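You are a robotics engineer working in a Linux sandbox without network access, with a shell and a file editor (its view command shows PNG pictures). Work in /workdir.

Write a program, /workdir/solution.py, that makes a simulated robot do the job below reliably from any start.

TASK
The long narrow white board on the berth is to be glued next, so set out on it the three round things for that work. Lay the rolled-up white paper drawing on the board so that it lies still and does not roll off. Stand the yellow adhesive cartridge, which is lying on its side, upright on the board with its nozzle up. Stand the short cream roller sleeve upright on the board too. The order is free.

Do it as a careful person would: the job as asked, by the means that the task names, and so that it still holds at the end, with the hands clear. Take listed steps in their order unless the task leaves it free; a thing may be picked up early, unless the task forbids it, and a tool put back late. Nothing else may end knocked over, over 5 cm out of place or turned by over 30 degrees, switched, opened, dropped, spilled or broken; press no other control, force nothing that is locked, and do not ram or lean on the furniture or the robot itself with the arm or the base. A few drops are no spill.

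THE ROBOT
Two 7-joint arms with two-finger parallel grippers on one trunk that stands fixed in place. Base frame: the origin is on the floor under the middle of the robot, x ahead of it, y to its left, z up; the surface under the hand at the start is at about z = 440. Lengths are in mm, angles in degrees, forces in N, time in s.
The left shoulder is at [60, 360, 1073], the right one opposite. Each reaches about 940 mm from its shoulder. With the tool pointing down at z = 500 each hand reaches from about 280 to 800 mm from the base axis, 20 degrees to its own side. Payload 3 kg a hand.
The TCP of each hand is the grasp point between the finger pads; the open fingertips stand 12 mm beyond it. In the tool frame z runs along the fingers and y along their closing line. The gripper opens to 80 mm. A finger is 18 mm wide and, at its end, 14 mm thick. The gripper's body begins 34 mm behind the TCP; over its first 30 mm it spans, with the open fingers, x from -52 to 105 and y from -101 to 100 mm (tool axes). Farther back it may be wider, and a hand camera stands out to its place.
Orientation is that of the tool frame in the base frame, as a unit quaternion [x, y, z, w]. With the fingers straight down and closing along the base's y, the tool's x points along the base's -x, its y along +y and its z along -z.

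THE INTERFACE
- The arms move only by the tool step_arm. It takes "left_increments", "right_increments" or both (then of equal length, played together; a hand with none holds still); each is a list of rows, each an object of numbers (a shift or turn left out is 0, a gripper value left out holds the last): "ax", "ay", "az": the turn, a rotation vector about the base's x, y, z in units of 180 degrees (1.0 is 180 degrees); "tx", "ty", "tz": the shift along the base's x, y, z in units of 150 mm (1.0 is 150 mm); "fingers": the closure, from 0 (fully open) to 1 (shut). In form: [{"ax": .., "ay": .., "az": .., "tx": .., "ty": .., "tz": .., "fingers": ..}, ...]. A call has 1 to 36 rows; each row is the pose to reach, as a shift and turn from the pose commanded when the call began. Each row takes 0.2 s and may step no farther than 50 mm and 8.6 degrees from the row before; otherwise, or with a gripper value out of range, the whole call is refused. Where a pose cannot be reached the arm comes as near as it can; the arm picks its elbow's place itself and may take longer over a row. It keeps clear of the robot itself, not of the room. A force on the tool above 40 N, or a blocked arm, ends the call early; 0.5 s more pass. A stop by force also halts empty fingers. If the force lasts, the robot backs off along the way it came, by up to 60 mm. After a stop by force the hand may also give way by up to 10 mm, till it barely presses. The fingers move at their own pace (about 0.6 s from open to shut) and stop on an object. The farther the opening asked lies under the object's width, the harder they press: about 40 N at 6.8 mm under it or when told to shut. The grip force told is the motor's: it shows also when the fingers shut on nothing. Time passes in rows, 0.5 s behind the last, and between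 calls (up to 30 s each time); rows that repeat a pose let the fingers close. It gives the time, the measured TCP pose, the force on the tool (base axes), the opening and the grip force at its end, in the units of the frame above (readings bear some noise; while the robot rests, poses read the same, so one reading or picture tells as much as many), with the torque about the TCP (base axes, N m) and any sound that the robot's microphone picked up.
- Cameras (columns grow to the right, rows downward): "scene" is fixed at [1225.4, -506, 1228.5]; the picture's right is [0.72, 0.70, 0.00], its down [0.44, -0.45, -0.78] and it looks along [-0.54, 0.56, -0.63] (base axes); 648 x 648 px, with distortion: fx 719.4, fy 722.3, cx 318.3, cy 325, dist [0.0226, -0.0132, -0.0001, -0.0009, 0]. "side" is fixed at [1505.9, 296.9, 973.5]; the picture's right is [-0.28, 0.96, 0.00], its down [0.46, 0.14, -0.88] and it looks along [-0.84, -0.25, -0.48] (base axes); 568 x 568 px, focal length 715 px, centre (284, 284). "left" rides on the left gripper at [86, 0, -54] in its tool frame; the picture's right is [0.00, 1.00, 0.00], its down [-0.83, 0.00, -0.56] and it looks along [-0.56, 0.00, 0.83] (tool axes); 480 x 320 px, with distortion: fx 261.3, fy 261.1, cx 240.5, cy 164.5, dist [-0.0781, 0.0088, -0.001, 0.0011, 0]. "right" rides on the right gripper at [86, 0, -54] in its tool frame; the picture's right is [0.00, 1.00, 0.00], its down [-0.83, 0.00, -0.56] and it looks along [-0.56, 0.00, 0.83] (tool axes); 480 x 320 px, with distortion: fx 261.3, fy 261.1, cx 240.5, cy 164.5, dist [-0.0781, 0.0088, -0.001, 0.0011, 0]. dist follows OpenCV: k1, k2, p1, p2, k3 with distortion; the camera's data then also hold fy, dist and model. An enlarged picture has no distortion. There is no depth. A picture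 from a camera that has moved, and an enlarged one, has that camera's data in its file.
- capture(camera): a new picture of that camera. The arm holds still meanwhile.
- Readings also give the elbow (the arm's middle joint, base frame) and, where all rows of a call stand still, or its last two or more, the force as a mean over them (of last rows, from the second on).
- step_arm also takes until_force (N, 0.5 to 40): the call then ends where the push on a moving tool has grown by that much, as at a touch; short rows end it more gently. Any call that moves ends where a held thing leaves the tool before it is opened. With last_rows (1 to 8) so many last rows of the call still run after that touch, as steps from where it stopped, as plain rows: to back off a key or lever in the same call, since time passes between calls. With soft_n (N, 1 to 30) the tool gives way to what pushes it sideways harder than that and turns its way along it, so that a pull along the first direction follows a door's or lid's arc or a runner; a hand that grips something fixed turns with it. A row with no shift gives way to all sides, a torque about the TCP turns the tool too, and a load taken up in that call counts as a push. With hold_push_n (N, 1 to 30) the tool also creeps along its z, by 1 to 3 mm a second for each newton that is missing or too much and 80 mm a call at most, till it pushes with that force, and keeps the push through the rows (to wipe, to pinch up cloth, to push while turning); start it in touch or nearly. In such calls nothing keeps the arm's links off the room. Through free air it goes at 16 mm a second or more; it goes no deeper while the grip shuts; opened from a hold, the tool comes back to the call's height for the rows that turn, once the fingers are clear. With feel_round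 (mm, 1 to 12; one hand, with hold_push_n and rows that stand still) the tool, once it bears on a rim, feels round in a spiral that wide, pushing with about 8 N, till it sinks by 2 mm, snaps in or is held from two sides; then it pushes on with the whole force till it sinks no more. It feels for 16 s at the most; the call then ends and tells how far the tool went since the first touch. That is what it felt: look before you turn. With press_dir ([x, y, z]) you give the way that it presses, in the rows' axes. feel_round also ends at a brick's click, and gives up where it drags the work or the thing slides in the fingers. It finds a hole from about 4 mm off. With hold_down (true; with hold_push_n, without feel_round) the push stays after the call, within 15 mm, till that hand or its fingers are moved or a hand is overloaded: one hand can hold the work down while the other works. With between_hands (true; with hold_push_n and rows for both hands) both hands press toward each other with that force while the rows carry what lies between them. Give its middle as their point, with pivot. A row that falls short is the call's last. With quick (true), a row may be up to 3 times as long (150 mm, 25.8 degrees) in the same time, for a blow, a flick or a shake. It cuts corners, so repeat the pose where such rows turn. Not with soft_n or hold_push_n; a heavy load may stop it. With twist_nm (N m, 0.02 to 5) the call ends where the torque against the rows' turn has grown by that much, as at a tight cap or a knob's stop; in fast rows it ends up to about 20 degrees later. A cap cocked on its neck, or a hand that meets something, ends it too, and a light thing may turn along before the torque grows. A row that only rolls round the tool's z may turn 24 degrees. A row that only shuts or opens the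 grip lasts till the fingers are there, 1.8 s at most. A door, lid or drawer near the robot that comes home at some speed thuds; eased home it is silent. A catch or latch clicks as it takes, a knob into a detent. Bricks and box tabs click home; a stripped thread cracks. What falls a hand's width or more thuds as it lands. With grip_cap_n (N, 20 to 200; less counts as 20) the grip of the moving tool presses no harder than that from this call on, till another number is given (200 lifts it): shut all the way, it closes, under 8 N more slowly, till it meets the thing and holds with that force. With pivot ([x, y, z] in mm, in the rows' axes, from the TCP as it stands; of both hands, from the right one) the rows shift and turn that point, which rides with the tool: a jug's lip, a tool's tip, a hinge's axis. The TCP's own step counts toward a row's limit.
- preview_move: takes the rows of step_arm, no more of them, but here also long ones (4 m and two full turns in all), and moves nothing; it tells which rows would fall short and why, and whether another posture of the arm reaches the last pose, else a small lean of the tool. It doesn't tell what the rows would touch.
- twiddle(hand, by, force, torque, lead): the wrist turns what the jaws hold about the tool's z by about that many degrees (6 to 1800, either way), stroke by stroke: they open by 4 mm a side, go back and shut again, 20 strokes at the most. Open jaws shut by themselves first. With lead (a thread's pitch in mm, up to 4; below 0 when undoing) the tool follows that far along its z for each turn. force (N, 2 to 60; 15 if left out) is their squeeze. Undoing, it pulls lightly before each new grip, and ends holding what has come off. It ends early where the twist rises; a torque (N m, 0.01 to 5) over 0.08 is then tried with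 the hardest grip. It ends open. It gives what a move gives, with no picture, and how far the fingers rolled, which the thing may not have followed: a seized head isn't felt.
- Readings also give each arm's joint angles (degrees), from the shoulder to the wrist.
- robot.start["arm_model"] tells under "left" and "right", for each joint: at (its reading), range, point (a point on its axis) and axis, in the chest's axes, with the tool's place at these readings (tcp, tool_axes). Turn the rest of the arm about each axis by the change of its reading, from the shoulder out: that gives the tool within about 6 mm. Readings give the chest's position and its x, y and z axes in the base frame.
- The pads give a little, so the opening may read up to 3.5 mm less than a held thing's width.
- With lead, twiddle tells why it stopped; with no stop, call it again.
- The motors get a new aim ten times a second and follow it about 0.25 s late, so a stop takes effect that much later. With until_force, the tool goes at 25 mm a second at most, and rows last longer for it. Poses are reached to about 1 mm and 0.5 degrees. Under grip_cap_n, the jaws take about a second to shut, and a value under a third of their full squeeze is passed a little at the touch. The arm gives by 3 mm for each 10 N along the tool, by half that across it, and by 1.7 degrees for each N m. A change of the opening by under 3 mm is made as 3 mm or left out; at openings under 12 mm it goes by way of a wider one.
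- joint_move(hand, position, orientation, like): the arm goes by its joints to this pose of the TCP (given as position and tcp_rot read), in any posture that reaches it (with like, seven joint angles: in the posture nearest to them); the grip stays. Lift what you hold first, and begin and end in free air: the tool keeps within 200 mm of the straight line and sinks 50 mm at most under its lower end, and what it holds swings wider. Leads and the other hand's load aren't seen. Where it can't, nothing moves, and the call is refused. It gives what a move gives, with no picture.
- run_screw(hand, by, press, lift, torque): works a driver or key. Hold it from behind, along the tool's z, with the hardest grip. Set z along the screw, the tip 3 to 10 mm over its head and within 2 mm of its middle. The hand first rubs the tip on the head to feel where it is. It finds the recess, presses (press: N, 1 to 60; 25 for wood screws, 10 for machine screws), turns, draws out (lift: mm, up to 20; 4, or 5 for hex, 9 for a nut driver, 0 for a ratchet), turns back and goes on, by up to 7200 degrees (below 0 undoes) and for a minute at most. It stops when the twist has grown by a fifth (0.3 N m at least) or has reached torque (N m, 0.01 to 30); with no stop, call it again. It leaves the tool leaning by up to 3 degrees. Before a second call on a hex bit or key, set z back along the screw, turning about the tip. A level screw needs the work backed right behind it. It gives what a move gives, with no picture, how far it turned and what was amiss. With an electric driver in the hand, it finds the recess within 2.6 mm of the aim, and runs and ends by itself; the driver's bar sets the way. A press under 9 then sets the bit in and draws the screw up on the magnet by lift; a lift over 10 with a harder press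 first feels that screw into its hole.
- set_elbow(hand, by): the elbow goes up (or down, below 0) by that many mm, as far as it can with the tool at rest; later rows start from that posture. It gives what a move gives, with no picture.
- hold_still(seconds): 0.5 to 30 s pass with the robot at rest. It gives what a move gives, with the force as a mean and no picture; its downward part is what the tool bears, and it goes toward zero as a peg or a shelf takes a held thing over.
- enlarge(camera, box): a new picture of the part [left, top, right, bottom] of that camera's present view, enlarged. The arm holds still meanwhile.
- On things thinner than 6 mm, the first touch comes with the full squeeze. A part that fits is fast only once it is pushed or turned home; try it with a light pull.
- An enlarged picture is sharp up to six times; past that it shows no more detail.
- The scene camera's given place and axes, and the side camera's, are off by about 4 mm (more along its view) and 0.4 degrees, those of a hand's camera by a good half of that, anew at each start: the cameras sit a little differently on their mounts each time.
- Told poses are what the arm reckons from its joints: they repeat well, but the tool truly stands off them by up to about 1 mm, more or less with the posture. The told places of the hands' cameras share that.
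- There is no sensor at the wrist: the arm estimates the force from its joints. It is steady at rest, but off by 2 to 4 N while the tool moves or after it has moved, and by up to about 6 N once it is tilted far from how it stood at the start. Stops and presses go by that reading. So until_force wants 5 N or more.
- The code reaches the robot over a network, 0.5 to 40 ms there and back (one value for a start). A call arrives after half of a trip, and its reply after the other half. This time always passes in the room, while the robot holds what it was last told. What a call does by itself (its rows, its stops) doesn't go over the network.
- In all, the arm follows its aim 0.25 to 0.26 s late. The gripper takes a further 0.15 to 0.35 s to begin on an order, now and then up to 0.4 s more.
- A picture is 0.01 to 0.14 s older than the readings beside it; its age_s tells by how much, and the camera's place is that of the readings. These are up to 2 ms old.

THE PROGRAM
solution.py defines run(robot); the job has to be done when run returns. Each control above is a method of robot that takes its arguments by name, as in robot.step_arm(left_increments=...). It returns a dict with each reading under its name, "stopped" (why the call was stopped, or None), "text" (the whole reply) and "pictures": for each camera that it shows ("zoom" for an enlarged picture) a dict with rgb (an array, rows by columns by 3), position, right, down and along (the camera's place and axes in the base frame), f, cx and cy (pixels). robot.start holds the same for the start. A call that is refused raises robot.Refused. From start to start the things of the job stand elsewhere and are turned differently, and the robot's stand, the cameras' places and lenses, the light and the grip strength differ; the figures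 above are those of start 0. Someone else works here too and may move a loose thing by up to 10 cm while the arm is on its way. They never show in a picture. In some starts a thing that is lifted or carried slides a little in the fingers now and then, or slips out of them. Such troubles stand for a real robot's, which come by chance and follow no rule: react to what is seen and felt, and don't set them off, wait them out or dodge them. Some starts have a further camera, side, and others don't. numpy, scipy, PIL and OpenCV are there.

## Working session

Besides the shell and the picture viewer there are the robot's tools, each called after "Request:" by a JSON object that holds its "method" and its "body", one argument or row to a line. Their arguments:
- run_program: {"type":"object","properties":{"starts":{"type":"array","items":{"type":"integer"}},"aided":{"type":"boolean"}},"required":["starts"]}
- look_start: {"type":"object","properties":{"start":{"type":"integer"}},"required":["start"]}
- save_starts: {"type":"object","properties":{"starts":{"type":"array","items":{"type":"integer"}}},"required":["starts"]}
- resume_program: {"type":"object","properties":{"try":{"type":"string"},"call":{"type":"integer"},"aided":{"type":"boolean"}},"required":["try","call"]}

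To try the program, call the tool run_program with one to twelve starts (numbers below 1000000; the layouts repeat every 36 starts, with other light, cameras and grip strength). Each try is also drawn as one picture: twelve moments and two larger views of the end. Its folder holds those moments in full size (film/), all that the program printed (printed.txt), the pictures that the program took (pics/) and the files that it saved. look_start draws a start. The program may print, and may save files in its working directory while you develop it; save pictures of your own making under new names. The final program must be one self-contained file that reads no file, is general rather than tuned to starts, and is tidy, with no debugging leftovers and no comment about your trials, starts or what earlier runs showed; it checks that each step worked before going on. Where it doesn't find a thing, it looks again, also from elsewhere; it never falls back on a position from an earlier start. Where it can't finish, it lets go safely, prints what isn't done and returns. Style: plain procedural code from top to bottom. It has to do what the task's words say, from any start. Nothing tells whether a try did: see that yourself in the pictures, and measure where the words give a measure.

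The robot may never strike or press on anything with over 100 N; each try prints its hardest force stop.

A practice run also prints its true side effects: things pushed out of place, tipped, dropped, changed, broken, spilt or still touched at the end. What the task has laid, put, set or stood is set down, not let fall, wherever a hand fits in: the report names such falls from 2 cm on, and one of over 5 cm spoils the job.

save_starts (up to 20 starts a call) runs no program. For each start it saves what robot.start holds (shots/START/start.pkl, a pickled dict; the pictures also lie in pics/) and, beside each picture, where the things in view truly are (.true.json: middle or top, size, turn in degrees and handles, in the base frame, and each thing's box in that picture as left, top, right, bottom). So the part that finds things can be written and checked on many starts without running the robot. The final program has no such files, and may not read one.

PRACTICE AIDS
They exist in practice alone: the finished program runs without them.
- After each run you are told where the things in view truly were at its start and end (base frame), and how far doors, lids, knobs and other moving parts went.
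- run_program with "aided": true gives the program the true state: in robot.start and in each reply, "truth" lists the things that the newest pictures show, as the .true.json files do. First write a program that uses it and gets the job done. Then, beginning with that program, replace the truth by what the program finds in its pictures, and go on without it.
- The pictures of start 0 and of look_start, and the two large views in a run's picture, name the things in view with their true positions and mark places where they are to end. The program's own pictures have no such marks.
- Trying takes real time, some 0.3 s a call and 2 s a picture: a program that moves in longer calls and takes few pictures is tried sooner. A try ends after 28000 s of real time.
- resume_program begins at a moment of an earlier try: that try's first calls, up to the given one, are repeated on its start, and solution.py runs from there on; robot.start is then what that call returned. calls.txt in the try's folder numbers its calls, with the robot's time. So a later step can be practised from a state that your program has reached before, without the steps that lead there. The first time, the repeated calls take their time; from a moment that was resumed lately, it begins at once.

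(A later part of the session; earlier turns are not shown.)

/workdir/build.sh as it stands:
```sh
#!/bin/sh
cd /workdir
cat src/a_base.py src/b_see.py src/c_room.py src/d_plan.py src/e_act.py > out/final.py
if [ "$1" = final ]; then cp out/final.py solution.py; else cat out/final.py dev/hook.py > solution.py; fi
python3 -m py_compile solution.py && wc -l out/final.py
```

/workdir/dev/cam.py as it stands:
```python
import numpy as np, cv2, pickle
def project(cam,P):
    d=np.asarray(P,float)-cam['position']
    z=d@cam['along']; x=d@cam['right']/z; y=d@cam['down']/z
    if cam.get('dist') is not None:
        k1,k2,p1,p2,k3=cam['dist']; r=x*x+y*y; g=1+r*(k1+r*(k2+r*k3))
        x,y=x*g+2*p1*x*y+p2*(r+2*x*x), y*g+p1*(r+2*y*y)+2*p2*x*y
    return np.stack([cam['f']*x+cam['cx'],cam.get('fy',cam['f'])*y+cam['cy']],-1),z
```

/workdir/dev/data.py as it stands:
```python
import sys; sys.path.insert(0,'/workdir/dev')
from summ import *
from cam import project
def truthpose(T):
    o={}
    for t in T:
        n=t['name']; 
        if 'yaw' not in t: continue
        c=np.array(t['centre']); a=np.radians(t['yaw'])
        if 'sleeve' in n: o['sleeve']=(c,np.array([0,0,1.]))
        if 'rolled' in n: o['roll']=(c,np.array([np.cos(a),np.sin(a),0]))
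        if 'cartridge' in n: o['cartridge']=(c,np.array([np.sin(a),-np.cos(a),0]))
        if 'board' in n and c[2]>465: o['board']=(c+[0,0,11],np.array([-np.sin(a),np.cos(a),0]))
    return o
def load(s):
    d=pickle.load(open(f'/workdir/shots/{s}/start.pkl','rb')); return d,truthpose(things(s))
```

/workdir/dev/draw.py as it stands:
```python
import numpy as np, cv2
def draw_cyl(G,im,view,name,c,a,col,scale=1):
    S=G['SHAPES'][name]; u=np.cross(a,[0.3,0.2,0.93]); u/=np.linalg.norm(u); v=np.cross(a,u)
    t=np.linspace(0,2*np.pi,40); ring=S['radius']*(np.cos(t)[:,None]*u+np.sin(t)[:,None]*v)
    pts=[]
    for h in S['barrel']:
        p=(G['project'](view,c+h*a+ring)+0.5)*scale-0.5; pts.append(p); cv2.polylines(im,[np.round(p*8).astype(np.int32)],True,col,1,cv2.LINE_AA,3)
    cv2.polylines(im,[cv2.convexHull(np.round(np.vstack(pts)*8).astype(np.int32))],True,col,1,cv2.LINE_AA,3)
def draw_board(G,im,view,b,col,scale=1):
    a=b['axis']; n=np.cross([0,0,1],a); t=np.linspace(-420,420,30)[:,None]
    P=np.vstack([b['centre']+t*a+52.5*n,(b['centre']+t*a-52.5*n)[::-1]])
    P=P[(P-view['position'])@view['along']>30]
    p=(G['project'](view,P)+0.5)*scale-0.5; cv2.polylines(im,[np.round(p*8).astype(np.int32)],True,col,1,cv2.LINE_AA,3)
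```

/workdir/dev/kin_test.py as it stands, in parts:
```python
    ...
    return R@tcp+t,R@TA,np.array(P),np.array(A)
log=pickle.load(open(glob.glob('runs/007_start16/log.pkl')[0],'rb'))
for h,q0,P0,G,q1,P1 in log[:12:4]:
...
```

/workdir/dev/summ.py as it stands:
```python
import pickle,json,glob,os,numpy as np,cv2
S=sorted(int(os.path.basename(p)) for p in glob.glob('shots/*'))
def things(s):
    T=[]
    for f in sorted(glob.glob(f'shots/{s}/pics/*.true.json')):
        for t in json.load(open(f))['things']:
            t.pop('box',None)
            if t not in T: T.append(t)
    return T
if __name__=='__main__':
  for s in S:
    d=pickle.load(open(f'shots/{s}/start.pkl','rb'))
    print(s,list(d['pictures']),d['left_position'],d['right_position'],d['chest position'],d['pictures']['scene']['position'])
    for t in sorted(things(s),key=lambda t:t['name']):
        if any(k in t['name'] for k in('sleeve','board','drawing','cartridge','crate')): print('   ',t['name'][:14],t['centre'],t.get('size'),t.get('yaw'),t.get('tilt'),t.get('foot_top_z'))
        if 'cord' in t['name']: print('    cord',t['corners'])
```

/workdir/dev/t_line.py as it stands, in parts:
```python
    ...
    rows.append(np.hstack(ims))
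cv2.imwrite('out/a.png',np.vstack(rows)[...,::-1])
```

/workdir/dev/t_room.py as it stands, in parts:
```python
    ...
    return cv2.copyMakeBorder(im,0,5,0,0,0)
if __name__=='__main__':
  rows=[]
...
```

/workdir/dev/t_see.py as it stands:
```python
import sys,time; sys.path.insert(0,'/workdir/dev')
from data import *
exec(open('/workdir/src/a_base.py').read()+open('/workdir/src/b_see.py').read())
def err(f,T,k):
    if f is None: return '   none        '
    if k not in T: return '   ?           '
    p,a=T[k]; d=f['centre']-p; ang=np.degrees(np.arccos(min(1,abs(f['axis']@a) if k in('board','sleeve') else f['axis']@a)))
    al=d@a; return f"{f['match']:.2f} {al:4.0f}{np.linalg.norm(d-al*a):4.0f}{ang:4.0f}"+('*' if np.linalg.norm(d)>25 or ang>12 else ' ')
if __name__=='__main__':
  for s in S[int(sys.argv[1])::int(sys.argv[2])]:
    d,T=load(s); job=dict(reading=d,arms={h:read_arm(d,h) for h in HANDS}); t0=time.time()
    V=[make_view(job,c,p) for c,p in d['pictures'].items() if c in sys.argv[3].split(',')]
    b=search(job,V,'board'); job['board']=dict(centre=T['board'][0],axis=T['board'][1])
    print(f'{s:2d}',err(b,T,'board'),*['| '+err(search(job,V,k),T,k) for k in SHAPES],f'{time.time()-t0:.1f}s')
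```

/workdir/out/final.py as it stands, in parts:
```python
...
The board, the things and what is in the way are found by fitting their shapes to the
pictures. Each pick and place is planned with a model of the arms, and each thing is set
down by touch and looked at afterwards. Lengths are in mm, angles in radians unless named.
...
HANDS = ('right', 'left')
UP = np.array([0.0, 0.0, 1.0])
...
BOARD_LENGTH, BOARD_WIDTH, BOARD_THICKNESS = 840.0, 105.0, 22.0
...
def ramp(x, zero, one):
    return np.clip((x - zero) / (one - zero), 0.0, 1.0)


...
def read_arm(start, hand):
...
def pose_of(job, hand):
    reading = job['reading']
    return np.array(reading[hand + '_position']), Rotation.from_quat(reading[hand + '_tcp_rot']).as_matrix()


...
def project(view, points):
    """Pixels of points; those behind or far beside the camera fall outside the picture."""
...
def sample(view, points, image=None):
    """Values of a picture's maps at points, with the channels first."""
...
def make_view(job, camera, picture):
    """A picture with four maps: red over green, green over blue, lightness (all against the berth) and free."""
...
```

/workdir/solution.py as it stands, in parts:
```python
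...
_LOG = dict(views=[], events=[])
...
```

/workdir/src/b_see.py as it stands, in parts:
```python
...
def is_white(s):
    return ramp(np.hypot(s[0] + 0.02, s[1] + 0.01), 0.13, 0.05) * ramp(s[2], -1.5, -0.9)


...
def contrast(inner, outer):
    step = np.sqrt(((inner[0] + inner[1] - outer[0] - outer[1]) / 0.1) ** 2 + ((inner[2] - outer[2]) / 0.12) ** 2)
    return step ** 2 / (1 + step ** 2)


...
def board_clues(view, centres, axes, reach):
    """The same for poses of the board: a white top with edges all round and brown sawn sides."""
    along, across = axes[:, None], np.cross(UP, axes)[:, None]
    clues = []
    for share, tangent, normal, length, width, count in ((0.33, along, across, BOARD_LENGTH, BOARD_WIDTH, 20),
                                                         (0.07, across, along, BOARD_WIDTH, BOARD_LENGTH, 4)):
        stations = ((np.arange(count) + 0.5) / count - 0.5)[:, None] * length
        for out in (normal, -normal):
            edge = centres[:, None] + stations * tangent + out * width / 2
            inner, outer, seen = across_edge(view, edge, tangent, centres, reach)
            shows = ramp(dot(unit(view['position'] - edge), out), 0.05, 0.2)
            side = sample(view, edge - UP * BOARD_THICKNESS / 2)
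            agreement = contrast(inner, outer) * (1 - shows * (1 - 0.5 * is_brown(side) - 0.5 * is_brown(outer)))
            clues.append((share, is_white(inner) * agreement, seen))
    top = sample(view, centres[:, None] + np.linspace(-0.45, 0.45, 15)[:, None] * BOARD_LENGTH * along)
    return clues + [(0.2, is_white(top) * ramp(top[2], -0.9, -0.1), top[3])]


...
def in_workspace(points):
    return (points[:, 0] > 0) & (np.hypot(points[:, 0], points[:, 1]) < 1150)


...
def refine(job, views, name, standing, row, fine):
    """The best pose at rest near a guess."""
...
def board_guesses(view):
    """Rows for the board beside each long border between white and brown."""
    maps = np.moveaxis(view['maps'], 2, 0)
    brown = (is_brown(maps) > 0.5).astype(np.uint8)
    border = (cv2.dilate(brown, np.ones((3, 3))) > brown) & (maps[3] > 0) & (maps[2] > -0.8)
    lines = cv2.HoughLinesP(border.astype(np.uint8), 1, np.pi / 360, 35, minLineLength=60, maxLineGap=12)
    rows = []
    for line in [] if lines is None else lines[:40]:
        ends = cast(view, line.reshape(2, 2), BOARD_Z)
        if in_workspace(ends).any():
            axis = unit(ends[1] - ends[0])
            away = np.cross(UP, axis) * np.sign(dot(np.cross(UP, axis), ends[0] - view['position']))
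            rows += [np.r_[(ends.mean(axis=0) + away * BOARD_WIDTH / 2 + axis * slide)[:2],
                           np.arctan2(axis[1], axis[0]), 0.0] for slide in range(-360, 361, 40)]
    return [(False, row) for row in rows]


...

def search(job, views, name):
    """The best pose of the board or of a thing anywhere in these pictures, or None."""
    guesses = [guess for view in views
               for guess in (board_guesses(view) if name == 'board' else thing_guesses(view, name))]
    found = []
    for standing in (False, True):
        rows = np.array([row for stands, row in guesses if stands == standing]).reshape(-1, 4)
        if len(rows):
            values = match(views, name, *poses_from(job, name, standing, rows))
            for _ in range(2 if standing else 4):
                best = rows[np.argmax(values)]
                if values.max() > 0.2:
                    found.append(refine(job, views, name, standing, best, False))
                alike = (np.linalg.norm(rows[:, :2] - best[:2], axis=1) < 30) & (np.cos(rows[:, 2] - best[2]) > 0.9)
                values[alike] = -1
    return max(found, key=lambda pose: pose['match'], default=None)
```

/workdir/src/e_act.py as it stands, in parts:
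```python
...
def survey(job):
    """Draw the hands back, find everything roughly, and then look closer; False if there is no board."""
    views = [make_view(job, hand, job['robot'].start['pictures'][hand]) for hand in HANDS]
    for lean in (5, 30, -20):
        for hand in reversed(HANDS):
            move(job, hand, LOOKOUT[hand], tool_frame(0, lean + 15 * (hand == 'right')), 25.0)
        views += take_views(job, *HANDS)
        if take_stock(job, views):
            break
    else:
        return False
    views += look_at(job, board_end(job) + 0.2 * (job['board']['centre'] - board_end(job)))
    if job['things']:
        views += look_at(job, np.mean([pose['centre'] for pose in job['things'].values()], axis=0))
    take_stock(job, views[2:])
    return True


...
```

View /workdir/runs/008_start1/film.png

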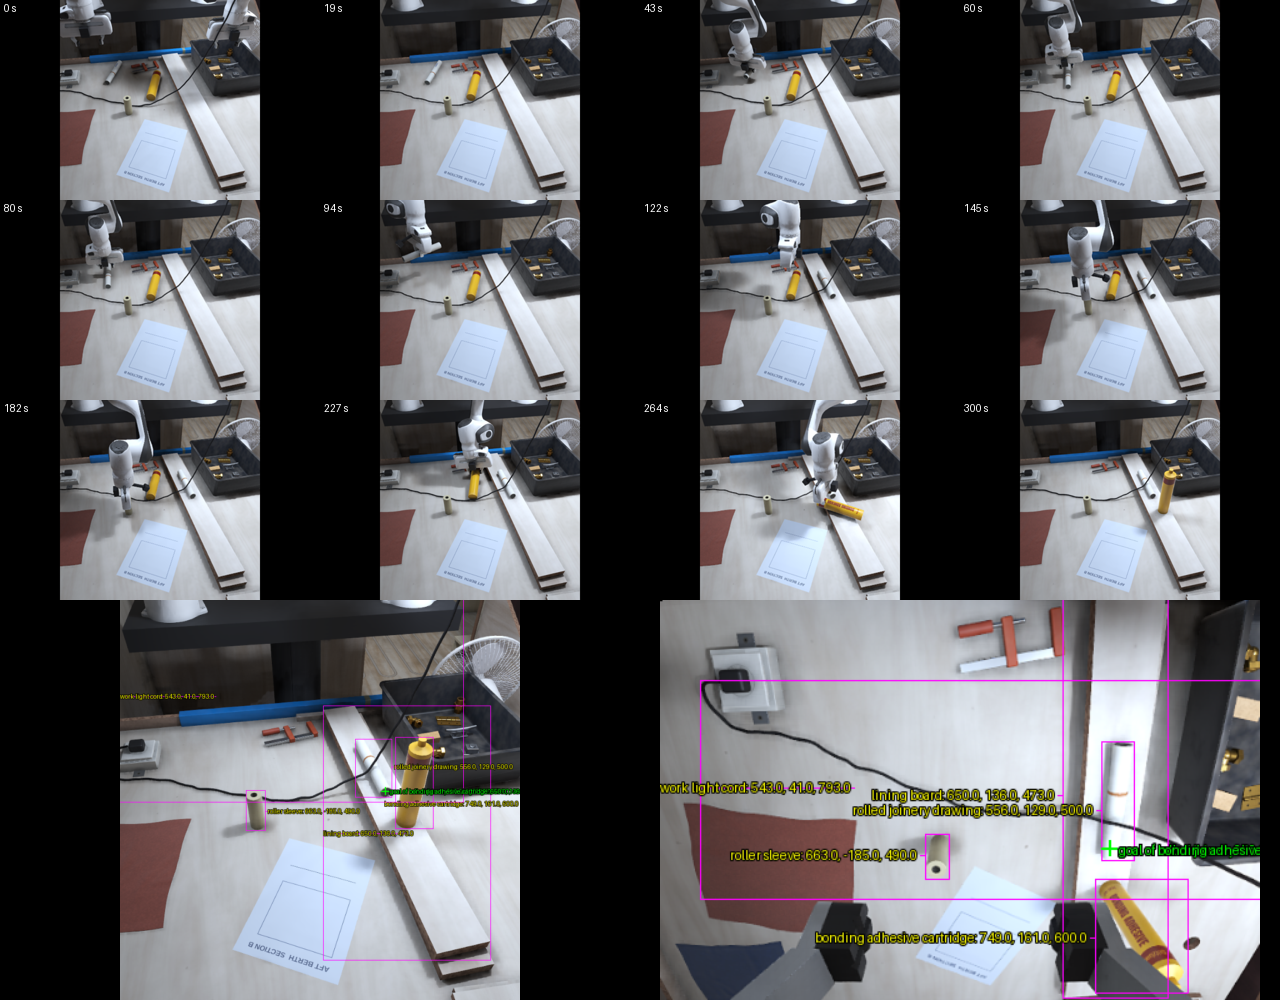

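```bash
cd /workdir && grep -v '^ *$' runs/008_start1/printed.txt | cut -c1-190 | sed -n '140,200p' | grep -v 'locate sleeve\|locate roll'; ls runs/008_start1; cat > dev/lg.py <<'EOF'
import sys,pickle,glob,json,time,re; sys.path.insert(0,'/workdir/dev')
import os; os.chdir('/workdir')
exec(''.join(open(f).read() for f in sorted(glob.glob('/workdir/src/*.py'))))
import draw
from data import load,S as SHOTS
def getrun(r):
    p=sorted(glob.glob(f'/workdir/runs/{r}*' if '_' in str(r) else f'/workdir/runs/*_start{r}'))[-1]
    if '_' in str(r) and os.path.isdir(f'/workdir/runs/{r}'): p=f'/workdir/runs/{r}'
    L=pickle.load(open(p+'/log.pkl','rb')); L['path']=p; L['s']=int(re.findall(r'start(\d+)',p)[0])
    L['arms']={h:read_arm(L['start'],h) for h in HANDS}; return L
def getview(L,i):
    v=L['views'][i]; pic=dict(v['picture']); pic['rgb']=cv2.imdecode(pic['rgb'],1)
    w=make_view(dict(reading=v['reading'],arms=L['arms'],held=v['held']),v['camera'],pic); w['id']=i; return w
def getjob(L,e,i=None):
    i=e['views'][0] if i is None else i
    return dict(reading=L['views'][i]['reading'],arms=L['arms'],board=e['board'],things=dict(e['things']),held=e['held'],prospects={})
def truth(L): return load(L['s']%36)[1]
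def overlay(L,i,e,job=None):
    v=getview(L,i); im=v['rgb'].copy(); G=globals()
    if e.get('board'): draw.draw_board(G,im,v,e['board'],(0,200,255))
    for p in e['things'].values(): draw.draw_cyl(G,im,v,p['name'],p['centre'],p['axis'],(255,0,0))
    if e.get('held') and e.get('hand'):
        p,F=pose_of(dict(reading=L['views'][i]['reading']),e['hand']); h=e['held']; draw.draw_cyl(G,im,v,h['name'],p+F@h['centre'],F@h['axis'],(0,255,0))
    if e.get('cord') is not None and len(e['cord']):
        for p in project(v,e['cord'][::4]): cv2.circle(im,(int(p[0]),int(p[1])),1,(255,0,255),-1)
    cv2.putText(im,f"{L['s']}:{i} {e['kind']}",(5,20),0,0.6,(255,0,0),2)
    return im
def sheet(ims,name='out/a.png',cols=3,w=480,h=320):
    out=[]
    for im in ims:
        k=min(w/im.shape[1],h/im.shape[0]); r=cv2.resize(im,None,fx=k,fy=k,interpolation=cv2.INTER_AREA); c=np.zeros((h,w,3),np.uint8); c[:r.shape[0],:r.shape[1]]=r[:h,:w]; out.append(c)
    while len(out)%cols: out.append(out[0]*0)
    cv2.imwrite(name,np.vstack([np.hstack(out[i:i+cols]) for i in range(0,len(out),cols)])[...,::-1])
if __name__=='__main__':
    ims=[]
    for arg in sys.argv[1:]:
        r,ids=arg.split(':'); L=getrun(r)
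        for i in map(int,ids.split(',')):
            es=[e for e in L['events'] if i in e['views']]
            ims.append(overlay(L,i,es[-1] if es else dict(kind='',things={})))
    sheet(ims)
EOF
python3 dev/lg.py 1:2,3,4,5,6,7,10,25,28
```

```text
[199|533]  send r 10 [663, -188, 521] z [0.0, 0.0, -1.0] e1 q [33, 81, -16, 79, 40, 26, 83] w 58.1 F [-1, -1, 1] 
[200|537]  send r 3 [663, -188, 522] z [0.0, 0.0, -1.0] e1 q [33, 81, -16, 79, 40, 26, 83] w 21.1 F [-1, -1, 2] 
[202|541]  send r 3 [663, -188, 522] z [0.0, 0.0, -1.0] e0 q [33, 81, -16, 79, 40, 26, 83] w 41.1 F [-1, 0, 1] 
[204|544]  send r 3 [663, -188, 522] z [0.0, 0.0, -1.0] e0 q [33, 81, -16, 79, 40, 26, 83] w 58.1 F [-1, 0, 0] 
[206|548]  send r 8 [662, -188, 612] z [0.0, 0.0, -1.0] e0 q [36, 66, -19, 93, 39, 28, 82] w 58.1 F [-1, -1, -2] 
[206|551] grasps cartridge [('l', np.float64(2.33), [-60, 0, 2], [0.1, 0.2, -1.0], [-1.0, 0.3, -0.0]), ('l', np.float64(2.63), [60, 0, 2], [0.1, 0.2, -1.0], [1.0, -0.3, 0.0]), ('r', np.float
[206|552]  route r [420, -140, 950] cost 0.18 top 950
[213|561]  send r 15 [420, -140, 950] z [-0.2, -0.0, -1.0] e0 q [52, -6, -23, 143, 4, 53, 27] w 58.1 F [-1, 1, 0] 
[213|562]  route l [426, -36, 594] cost 0.27 top 1000
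[218|570]  send l 18 [425, -37, 594] z [0.1, 0.2, -1.0] e1 q [46, 59, 0, 109, -28, 19, 56] w 68.8 F [-1, 0, 0] 
[218|573] locate cartridge [44] cartridge_ [494, -33, 464] ax[-0.95, 0.31, 0.0] m0.88 
[220|576]  send l 7 [435, -24, 520] z [0.1, 0.2, -1.0] e1 q [46, 71, -1, 99, -28, 17, 55] w 68.8 F [-2, -1, 0] 
[220|578] locate cartridge [45] cartridge_ [496, -34, 464] ax[-0.95, 0.31, -0.0] m0.78 
[221|580]  send l 2 [437, -23, 510] z [0.1, 0.2, -1.0] e0 q [46, 72, -1, 97, -28, 17, 55] w 68.8 F [-1, 0, 1] 
[224|584]  send l 10 [439, -16, 466] z [0.1, 0.2, -1.0] e1 q [46, 80, -2, 90, -27, 16, 54] w 68.8 F [-2, -1, 1] 
[225|587]  send l 3 [438, -15, 466] z [0.0, 0.2, -1.0] e1 q [45, 80, -1, 90, -27, 16, 54] w 47.4 F [-2, 0, 0] 
[227|593]  send l 6 [439, -15, 506] z [0.1, 0.2, -1.0] e0 q [46, 73, -2, 97, -27, 16, 54] w 47.0 F [1, 0, -4] 
[227|598] hold [46, 47, 48] m0.74 [-55.4, 0.0, 9.6] ang 103.7
[227|599] placings [(np.float64(0.04), 0, [0.6, 0.7, -0.2], [0.2, 0.2, 1.0]), (np.float64(5.04), 360, [0.2, 1.0, -0.2], [0.0, 0.2, 1.0]), (np.float64(5.4), 375, [-0.8, 0.5, -0.2], [-0.2, 0.1
[227|600]  route l [755, 145, 696] cost 10.26 top 744
[227|601]  route l [394, 121, 696] cost 10.51 top 697
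[227|601]  route l [375, 118, 696] cost 10.47 top 711
[235|627]  send l 18 [716, 76, 722] z [0.2, 0.4, -0.9] e1 q [30, 61, -1, 77, -40, 49, 4] w 46.2 F [-1, 0, -5] 
[239|641]  send l 18 [755, 144, 696] z [0.6, 0.7, -0.2] e0 q [42, 78, -18, 67, -72, 64, -40] w 46.2 F [-2, 0, -2] 
[239|642] hold [49] m0.51 [-55.4, 0.0, 9.6] ang 103.7
[240|646]  send l 4 [755, 144, 669] z [0.6, 0.7, -0.2] e1 q [42, 83, -17, 62, -71, 65, -40] w 46.2 F [-2, 0, -5] 
[243|654]  send l 11 [755, 146, 650] z [0.6, 0.7, -0.2] e8 q [41, 87, -17, 57, -71, 66, -41] w 46.2 F [-1, -1, -3] stopped in row 10 (left hand): the force on the tool changed by as much as 
[243|655] hold [50] m0.51 [-55.4, 0.0, 9.6] ang 103.7
[245|659]  send l 3 [755, 145, 650] z [0.6, 0.7, -0.2] e0 q [41, 87, -17, 57, -71, 66, -41] w 52.2 F [-1, -1, 1] 
[246|662]  send l 3 [755, 145, 650] z [0.6, 0.7, -0.2] e0 q [41, 87, -17, 57, -71, 66, -41] w 69.2 F [-1, -1, 1] 
[248|668]  send l 8 [699, 78, 671] z [0.6, 0.7, -0.2] e0 q [48, 80, -14, 65, -68, 71, -39] w 69.2 F [-3, 0, -1] 
[250|679] locate cartridge [51, 52, 53, 54] cartridge_ [747, 134, 508] ax[-0.58, -0.81, 0.0] m0.75 
[250|679] grasps cartridge [('l', np.float64(6.81), [-59, 0, 12], [0.1, 0.1, -1.0], [-0.6, -0.8, -0.2])]
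[250|680]  route l [698, 67, 638] cost 0.24 top 671
[257|690]  send l 14 [698, 80, 668] z [0.3, 0.6, -0.8] e1 q [37, 70, -7, 70, -42, 56, 28] w 69.2 F [-2, 0, -1] 
[260|696]  send l 14 [697, 68, 638] z [0.1, 0.1, -1.0] e1 q [28, 68, -3, 78, -13, 33, 92] w 69.2 F [-1, 2, -1] 
[260|698] locate cartridge [55] cartridge_ [752, 138, 508] ax[-0.59, -0.81, 0.0] m0.84 
[262|701]  send l 7 [712, 81, 565] z [0.1, 0.1, -1.0] e1 q [27, 83, -3, 61, -12, 35, 90] w 69.2 F [0, 1, 1] 
[262|703] locate cartridge [56] cartridge_ [753, 140, 508] ax[-0.58, -0.81, 0.0] m0.79 
[264|705]  send l 2 [713, 84, 554] z [0.1, 0.1, -1.0] e1 q [26, 85, -3, 59, -11, 34, 90] w 69.2 F [-1, -1, 0] 
[266|710]  send l 9 [719, 91, 510] z [0.1, 0.1, -1.0] e1 q [25, 98, -3, 40, -10, 40, 88] w 69.2 F [-3, 0, 1] 
[268|715]  send l 3 [718, 91, 510] z [0.1, 0.1, -1.0] e1 q [25, 98, -3, 41, -10, 40, 88] w 46.2 F [-3, 0, 1] 
[270|719]  send l 6 [718, 91, 550] z [0.1, 0.1, -1.0] e1 q [26, 86, -4, 57, -11, 35, 89] w 46.2 F [-2, 0, -3] 
[270|725] hold [57, 58, 59] m0.57 [-45.8, 0.0, 11.1] ang 107.3
[270|725] placings [(np.float64(0.24), 15, [0.5, 0.8, -0.3], [0.1, 0.3, 1.0]), (np.float64(2.32), 45, [-0.2, -0.9, -0.3], [-0.1, -0.3, 1.0]), (np.float64(5.19), 360, [-0.7, 0.6, -0.3], [-0.2
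[270|726]  route l [739, 143, 687] cost 1.95 top 689
[276|741]  send l 17 [730, 88, 618] z [0.2, 0.6, -0.8] e1 q [34, 86, -8, 47, -34, 60, 22] w 46.2 F [0, 1, -4] 
[279|751]  send l 17 [740, 144, 686] z [0.5, 0.8, -0.3] e1 q [43, 81, -18, 60, -59, 71, -44] w 46.2 F [-2, -1, -4] 
[279|752] hold [60] m0.50 [-45.8, 0.0, 11.1] ang 107.3
[281|755]  send l 4 [739, 143, 660] z [0.5, 0.8, -0.3] e1 q [42, 86, -17, 54, -59, 71, -45] w 46.2 F [-1, 0, -4] 
[282|759]  send l 11 [739, 144, 653] z [0.5, 0.8, -0.3] e20 q [42, 88, -17, 52, -58, 71, -45] w 46.2 F [-2, 0, -3] stopped in row 5 (left hand): the force on the tool changed by as much as w
[283|761]  send l 8 [739, 143, 653] z [0.5, 0.8, -0.3] e20 q [42, 88, -17, 52, -58, 71, -45] w 46.2 F [0, -1, -3] stopped in row 2 (left hand): the force on the tool changed by as much as wa
[283|762] hold [61] m0.51 [-45.8, 0.0, 11.1] ang 107.3
[285|766]  send l 3 [739, 143, 653] z [0.5, 0.8, -0.3] e0 q [42, 88, -17, 52, -58, 71, -45] w 52.2 F [-1, -1, 0] 
[286|769]  send l 3 [739, 143, 653] z [0.5, 0.8, -0.3] e0 q [42, 88, -17, 52, -58, 71, -45] w 69.2 F [-1, -1, 0] 
[289|772]  send l 8 [696, 68, 680] z [0.5, 0.8, -0.3] e1 q [48, 84, -15, 54, -56, 78, -45] w 69.2 F [-2, -1, 0] 
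[291|783] locate cartridge [62, 63, 64, 65] cartridge^ [743, 161, 600] ax[0.0, 0.0, 1.0] m0.51 
calls.txt
film
film.png
log.pkl
pics
printed.txt
solution.py
```

View /workdir/out/a.png

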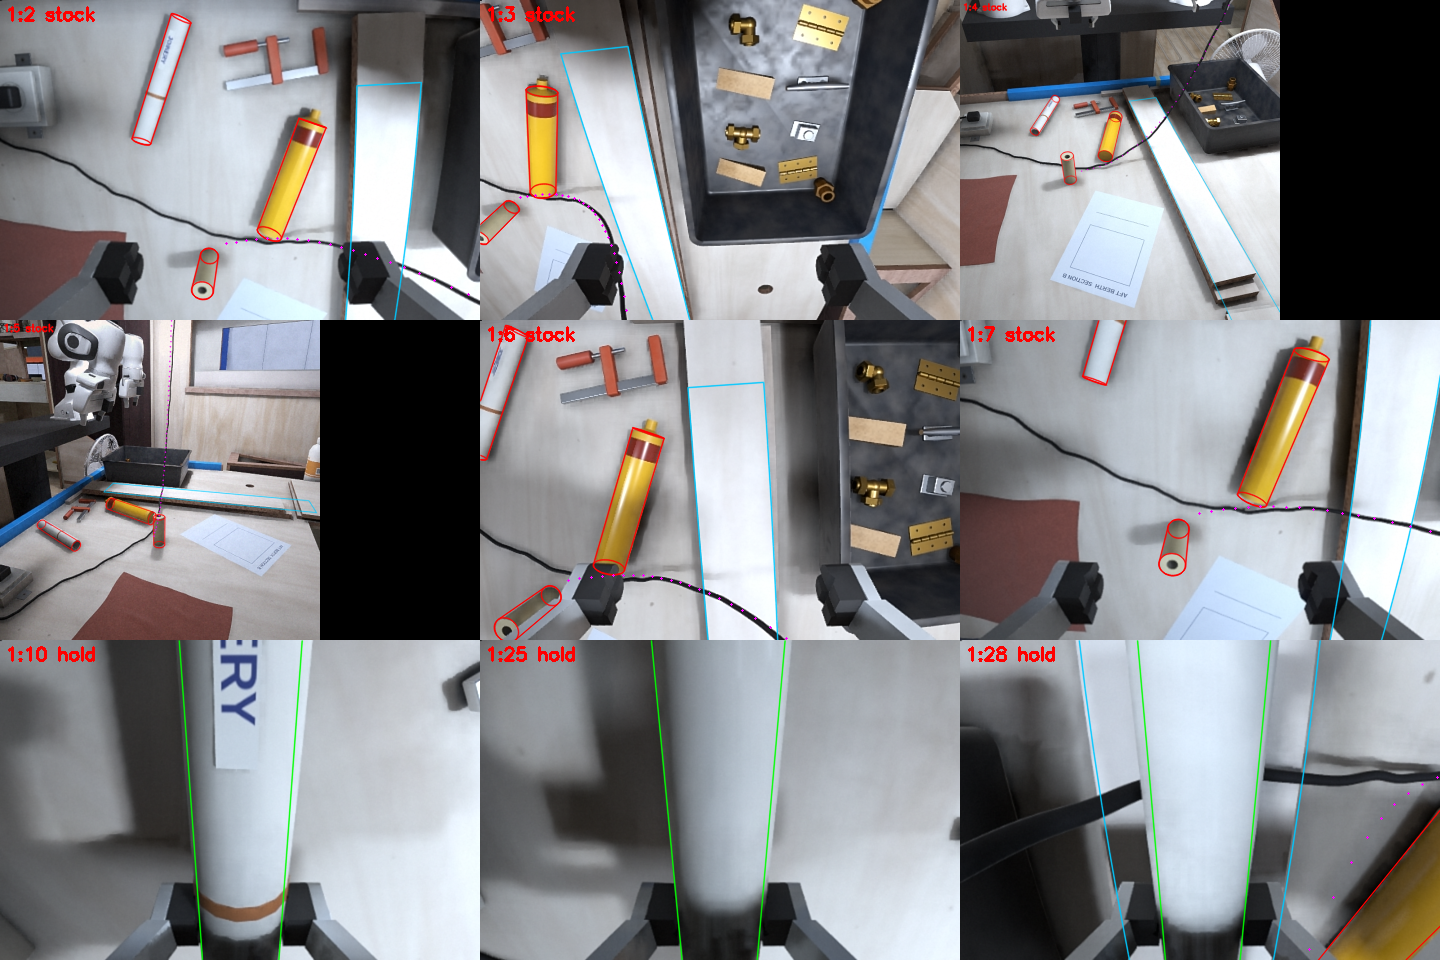

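```bash
cd /workdir && python3 dev/lg.py 1:46,47,48,49,50,51,57,60,61; cp out/a.png out/b.png; python3 - <<'EOF'
import sys; sys.path.insert(0,'/workdir/dev')
from lg import *
L=getrun(1)
for v in L['views'][46:51]: 
    r=v['reading']; print(v['camera'],r['left_contact_force'],r['left_wrist_torque'],r['left_grip_force'],r.get('left_mean force'))
print(L['views'][46]['reading'].keys())
EOF
```

```text
left [1.3, -0.4, -3.7] [0.06, 0.05, -0.18] 19.8 None
scene [1.3, -0.4, -3.7] [0.06, 0.05, -0.18] 19.8 None
side [1.3, -0.4, -3.7] [0.06, 0.05, -0.18] 19.8 None
left [-1.5, -0.2, -2.4] [0.04, 0.48, -0.22] 18.1 None
left [-0.7, -0.8, -2.7] [0.23, 0.34, -0.14] 18.4 None
dict_keys(['stopped', 't', 'left_position', 'left_tcp_rot', 'left_contact_force', 'left_wrist_torque', 'left_gripper_width', 'left_grip_force', 'left_joint angles', 'left_elbow', 'right_position', 'right_tcp_rot', 'right_contact_force', 'right_wrist_torque', 'right_gripper_width', 'right_grip_force', 'right_joint angles', 'right_elbow', "left joints allow a turn about the tool's z of", 'chest position', 'chest axes'])
```

View /workdir/out/b.png

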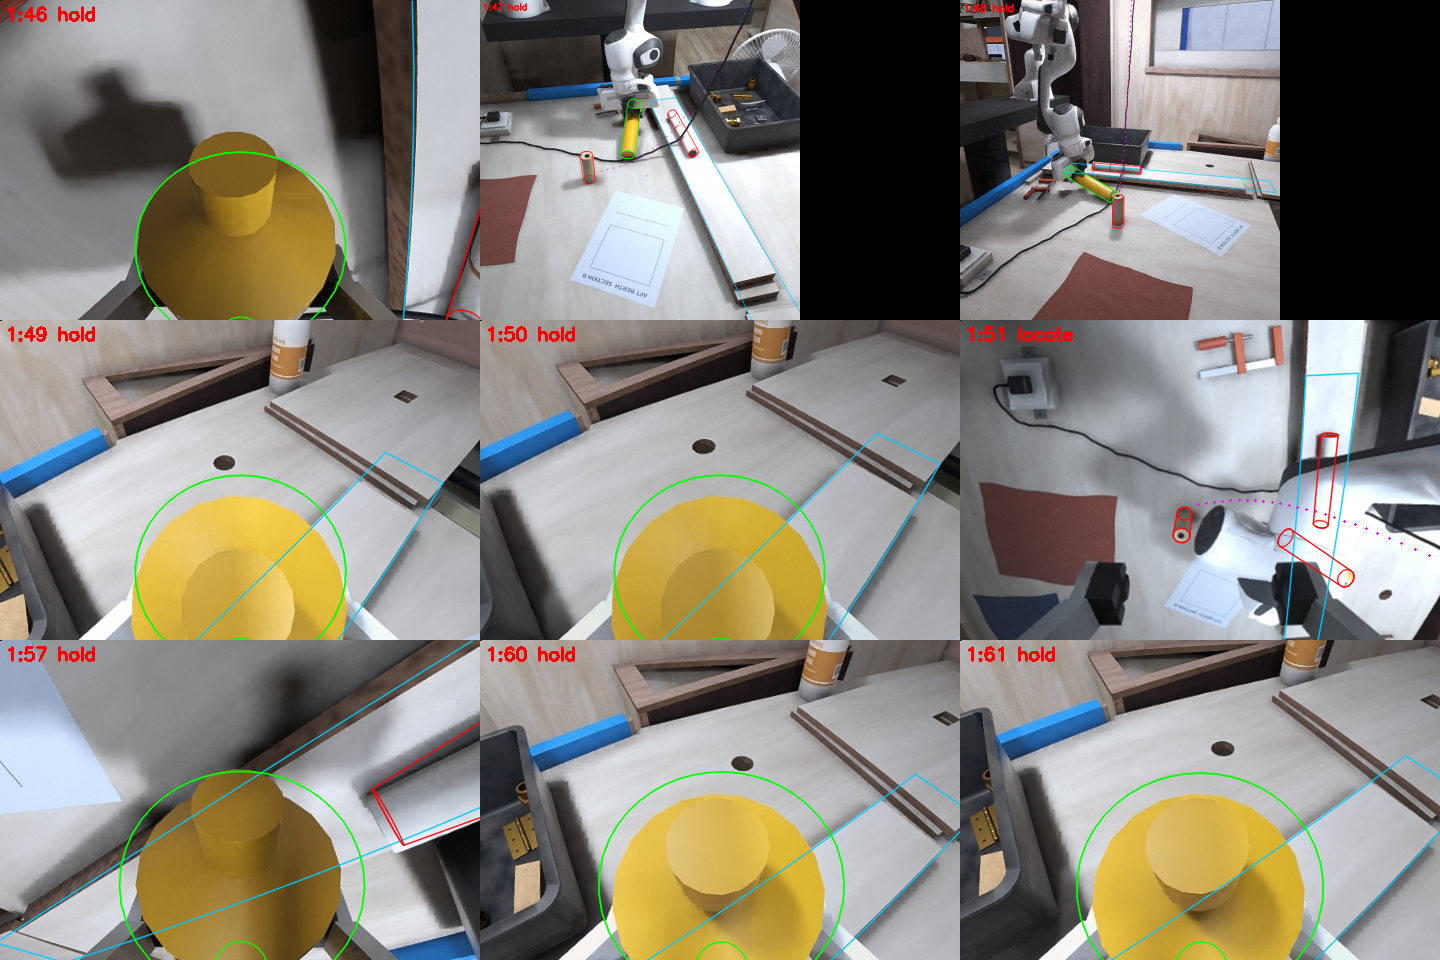

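```bash
cd /workdir && grep -n 'grip' runs/008_start1/calls.txt | head -3 | cut -c1-300; python3 - <<'EOF'
import sys; sys.path.insert(0,'/workdir/dev')
from lg import *
L=getrun(1)
print([(v['reading']['right_grip_force'],v['reading']['left_grip_force']) for v in (L['views'][10],L['views'][25],L['views'][46],L['views'][57])])
rows=[]
for s in (1,7,9,14,32,34,43,49,17):
    d,T=load(s); job=dict(reading=d,arms={h:read_arm(d,h) for h in HANDS})
    c,a=T['board']; n=np.cross(UP,a)
    U,W=np.meshgrid(np.arange(-600,600,2.5),np.arange(-130,130,2.5))
    P=c+U[...,None]*a+W[...,None]*n
    r=[]
    for cam in ('scene','side','left'):
        if cam not in d['pictures']: r.append(np.zeros((*U.shape,3),np.uint8)); continue
        v=make_view(job,cam,d['pictures'][cam]); im=np.moveaxis(sample(v,P,v['rgb'].astype(np.float32)),0,-1).clip(0,255).astype(np.uint8).copy()
        for u in (72,408): cv2.line(im,(u,0),(u,12),(255,0,0),1)
        cv2.putText(im,str(s),(2,15),0,.5,(255,0,0),1); r.append(im)
    rows.append(np.hstack(r))
cv2.imwrite('out/a.png',np.vstack(rows)[...,::-1])
EOF
```

```text
[(20.1, 0.0), (19.9, 0.1), (0.0, 19.8), (0.1, 20.1)]
```

View /workdir/out/a.png

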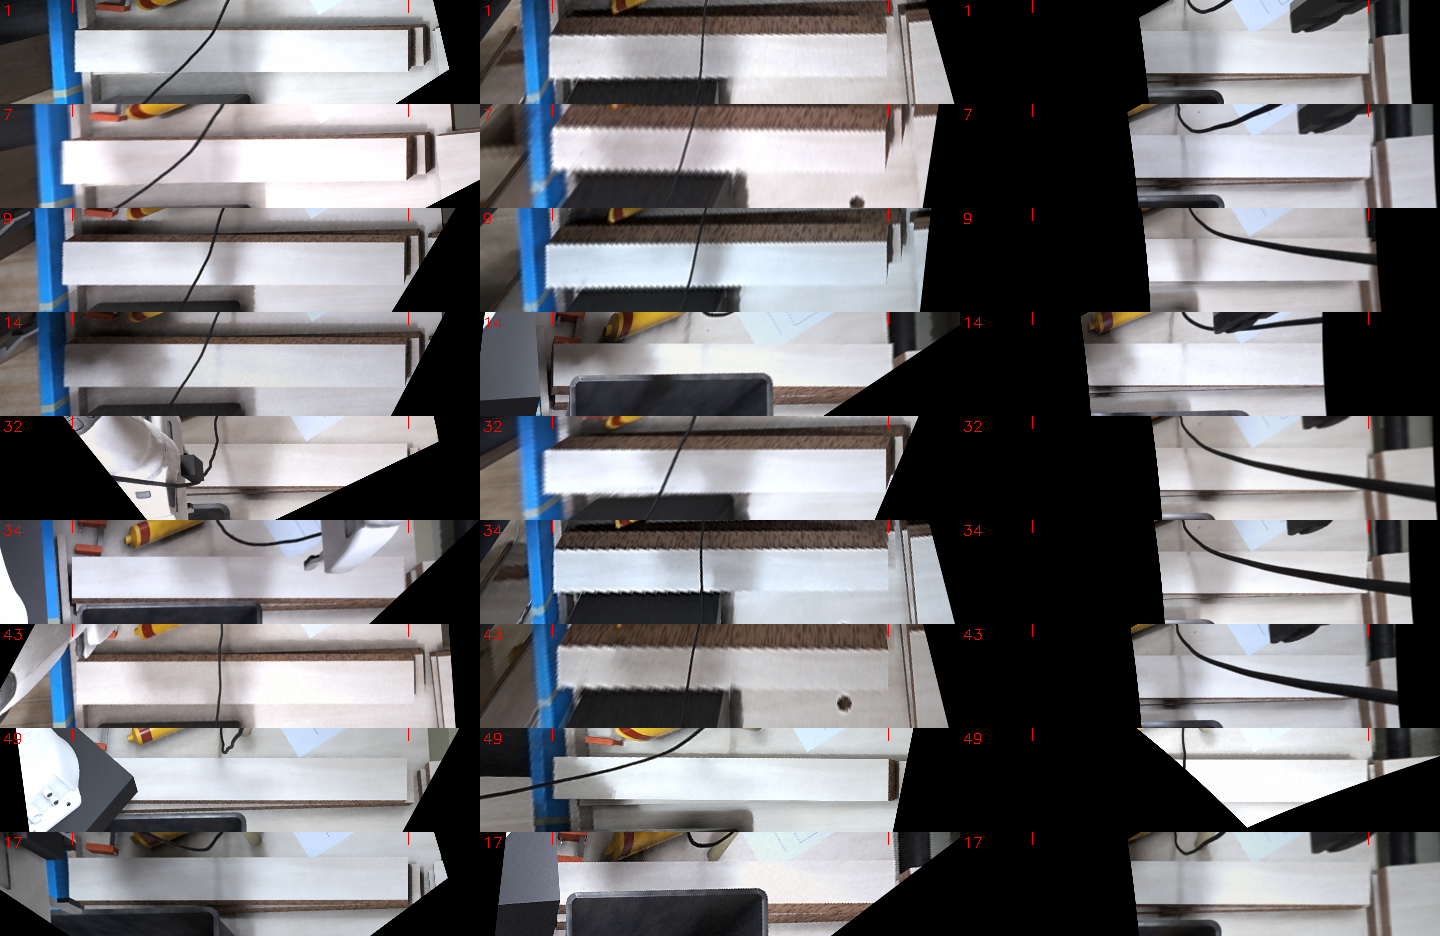

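```bash
cd /workdir && python3 - <<'EOF'
s=open('src/b_see.py').read()
s=s.replace('''def search(job''','''def slide_board(views, board):
    """The board's row, slid along itself until sharp cross edges lie at its ends and none between them."""
    step, half = 4.0, int(BOARD_LENGTH / 8)
    stations = np.arange(-2 * half, 2 * half + 1) * step
    lanes = np.linspace(-0.35, 0.35, 5)[:, None, None] * BOARD_WIDTH * np.cross(UP, board['axis'])
    points = board['centre'] + stations[:, None] * board['axis'] + lanes
    value = np.zeros(2 * half + 1)
    for view in views:
        ahead, behind = sample(view, points + step * board['axis']), sample(view, points - step * board['axis'])
        edge = np.sort(contrast(ahead, behind) * ahead[3] * behind[3], axis=0)[1] ** 2
        ends = ndimage.gaussian_filter1d(ndimage.maximum_filter1d(edge, 3), view['slack'] / 8)
        inside = np.convolve(edge, np.ones(2 * half - 9), 'same')[half:-half]
        value += ends[:2 * half + 1] + ends[2 * half:] - 0.2 * inside
    return board['row'] + np.r_[stations[half + np.argmax(value)] * board['axis'][:2], 0, 0]


def search(job''')
s=s.replace('''                if values.max() > 0.2:
                    found.append(refine(job, views, name, standing, best, False))
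''','''                if values.max() > 0.2:
                    pose = refine(job, views, name, standing, best, False)
                    found.append(refine(job, views, name, False, slide_board(views, pose), True)
                                 if name == 'board' else pose)
''')
s=s.replace('''    return [(False, row) for row in rows]''','''    return [(False, row) for row in rows if in_workspace(row[None])[0]]''')
s=s.replace("for slide in range(-360, 361, 40)]","for slide in range(-300, 301, 100)]")
s=s.replace("is_white(top) * ramp(top[2], -0.9, -0.1)","is_white(top) * ramp(top[2], -1.3, -0.3)")
open('src/b_see.py','w').write(s)
EOF
cat > dev/t_board.py <<'EOF'
import sys,time; sys.path.insert(0,'/workdir/dev')
from t_see import *
for s in S[int(sys.argv[1])::2]:
    d,T=load(s); job=dict(reading=d,arms={h:read_arm(d,h) for h in HANDS}); t0=time.time()
    V={c:make_view(job,c,p) for c,p in d['pictures'].items()}
    print(f'{s:2d}',*['| '+err(search(job,[v for c,v in V.items() if c in cams],'board'),T,'board') for cams in ('scene left right','scene side left right')],f'{time.time()-t0:.1f}s')
EOF
(python3 dev/t_board.py 0 > out/e0.txt & python3 dev/t_board.py 1 > out/e1.txt; wait; sort -n out/e0.txt out/e1.txt | paste - -)
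python3 - <<'EOF'
import sys; sys.path.insert(0,'/workdir/dev')
from lg import *
L=getrun(1); V=[getview(L,i) for i in range(8)]
for W in (V[:6],V[2:],V[2:5]+V[6:]): b=search({},W,'board'); print(b['centre'],b['match'])
EOF
```

```text
 0 | 0.67   -8   6   1  | 0.73   -1   4   0  2.8s	 1 | 0.69    7   2   0  | 0.74   -1   1   0  2.8s
 2 | 0.71    5   1   0  | 0.67    5   1   0  2.6s	 3 | 0.71   11   3   0  | 0.75   -1   3   0  2.7s
 4 | 0.52    2   7   0  | 0.65    1   0   0  1.9s	 5 | 0.66   -1   0   0  | 0.71   -3   0   0  2.5s
 6 | 0.74   16   1   0  | 0.76   -1   1   0  1.7s	 7 | 0.56   -2   0   0  | 0.60   -1   0   0  2.5s
 8 | 0.66   -3   2   0  | 0.72   -2   3   0  1.6s	 9 | 0.70  -11   0   1  | 0.73  -10   0   1  2.2s
10 | 0.64    5   2   0  | 0.61    5  11   0  1.6s	11 | 0.53    0  18   1  | 0.58    1   3   0  1.6s
12 | 0.74    9   1   0  | 0.78   -4   1   0  2.5s	13 | 0.77    0   2   0  | 0.77    0   2   0  1.8s
14 | 0.66   -8   1   0  | 0.61   -8   1   0  1.9s	15 | 0.74   -5   0   0  | 0.76    1   1   0  1.8s
16 | 0.63   -1   0   1  | 0.68   -0   2   0  2.6s	17 | 0.62   -2   4   0  | 0.60   -2   3   0  1.7s
18 | 0.67   -3   2   1  | 0.65   -3   2   0  2.6s	19 | 0.68   -5   0   0  | 0.70   -5   0   0  1.6s
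21 | 0.66  -11   4   0  | 0.76    3   2   0  2.5s	22 | 0.60   -4   1   1  | 0.61   -3   0   1  1.5s
23 | 0.73    0   1   0  | 0.76    0   1   0  2.5s	25 | 0.69    5   3   0  | 0.74    5   2   0  2.7s
26 | 0.61    6   1   0  | 0.69    4   1   0  2.5s	27 | 0.68   -8   2   0  | 0.72   -3   2   0  2.6s
28 | 0.66    3   1   0  | 0.69    3   1   0  2.5s	30 | 0.65    2   0   0  | 0.70    2   0   0  2.6s
31 | 0.59    6   0   0  | 0.65    6   1   0  2.5s	32 | 0.49   -4   1   0  | 0.61   -6   2   0  2.7s
33 | 0.66   -6   1   0  | 0.71    2   2   0  2.4s	34 | 0.56   -2   6   1  | 0.62    2   0   0  2.7s
35 | 0.56    6   4   1  | 0.64    6   5   1  2.4s	36 | 0.63    7   2   0  | 0.65    5   1   0  2.6s
43 | 0.51   12  15   0  | 0.55   12   0   0  2.5s	49 | 0.66   13   2   0  | 0.72   13   2   0  2.6s
56 | 0.57    2   4   0  | 0.64    2   4   0  2.1s	60 | 0.64    7   2   0  | 0.68    6   2   0  2.7s
[648.52880929 134.83271972 484.        ] 0.6817982436818288
[648.83242231 134.78146685 484.        ] 0.7071355777842399
[649.34996401 134.41982575 484.        ] 0.704294848438909
```

```bash
cd /workdir && sed -i 's/board_end(job) + 0.2 \* (job/board_end(job) + 0.1 * (job/' src/e_act.py && cat > dev/mode_survey.py <<'EOF'

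def _run(robot):
    job = dict(robot=robot, reading=robot.start, arms={hand: read_arm(robot.start, hand) for hand in HANDS}, things={}, prospects={}, held=None)
    survey(job)
    _LOG['end'] = {k: x for k, x in job['reading'].items() if k not in ('pictures', 'text', 'truth')}
    for cap in (40, 200):
        r = robot.step_arm(right_increments=[dict(fingers=1.0)] * 2, grip_cap_n=cap)
        print('cap', cap, r['right_grip_force'], r['right_gripper_width'])
EOF
./build.sh && cat dev/mode_survey.py >> solution.py
```

```text
1215 out/final.py
```

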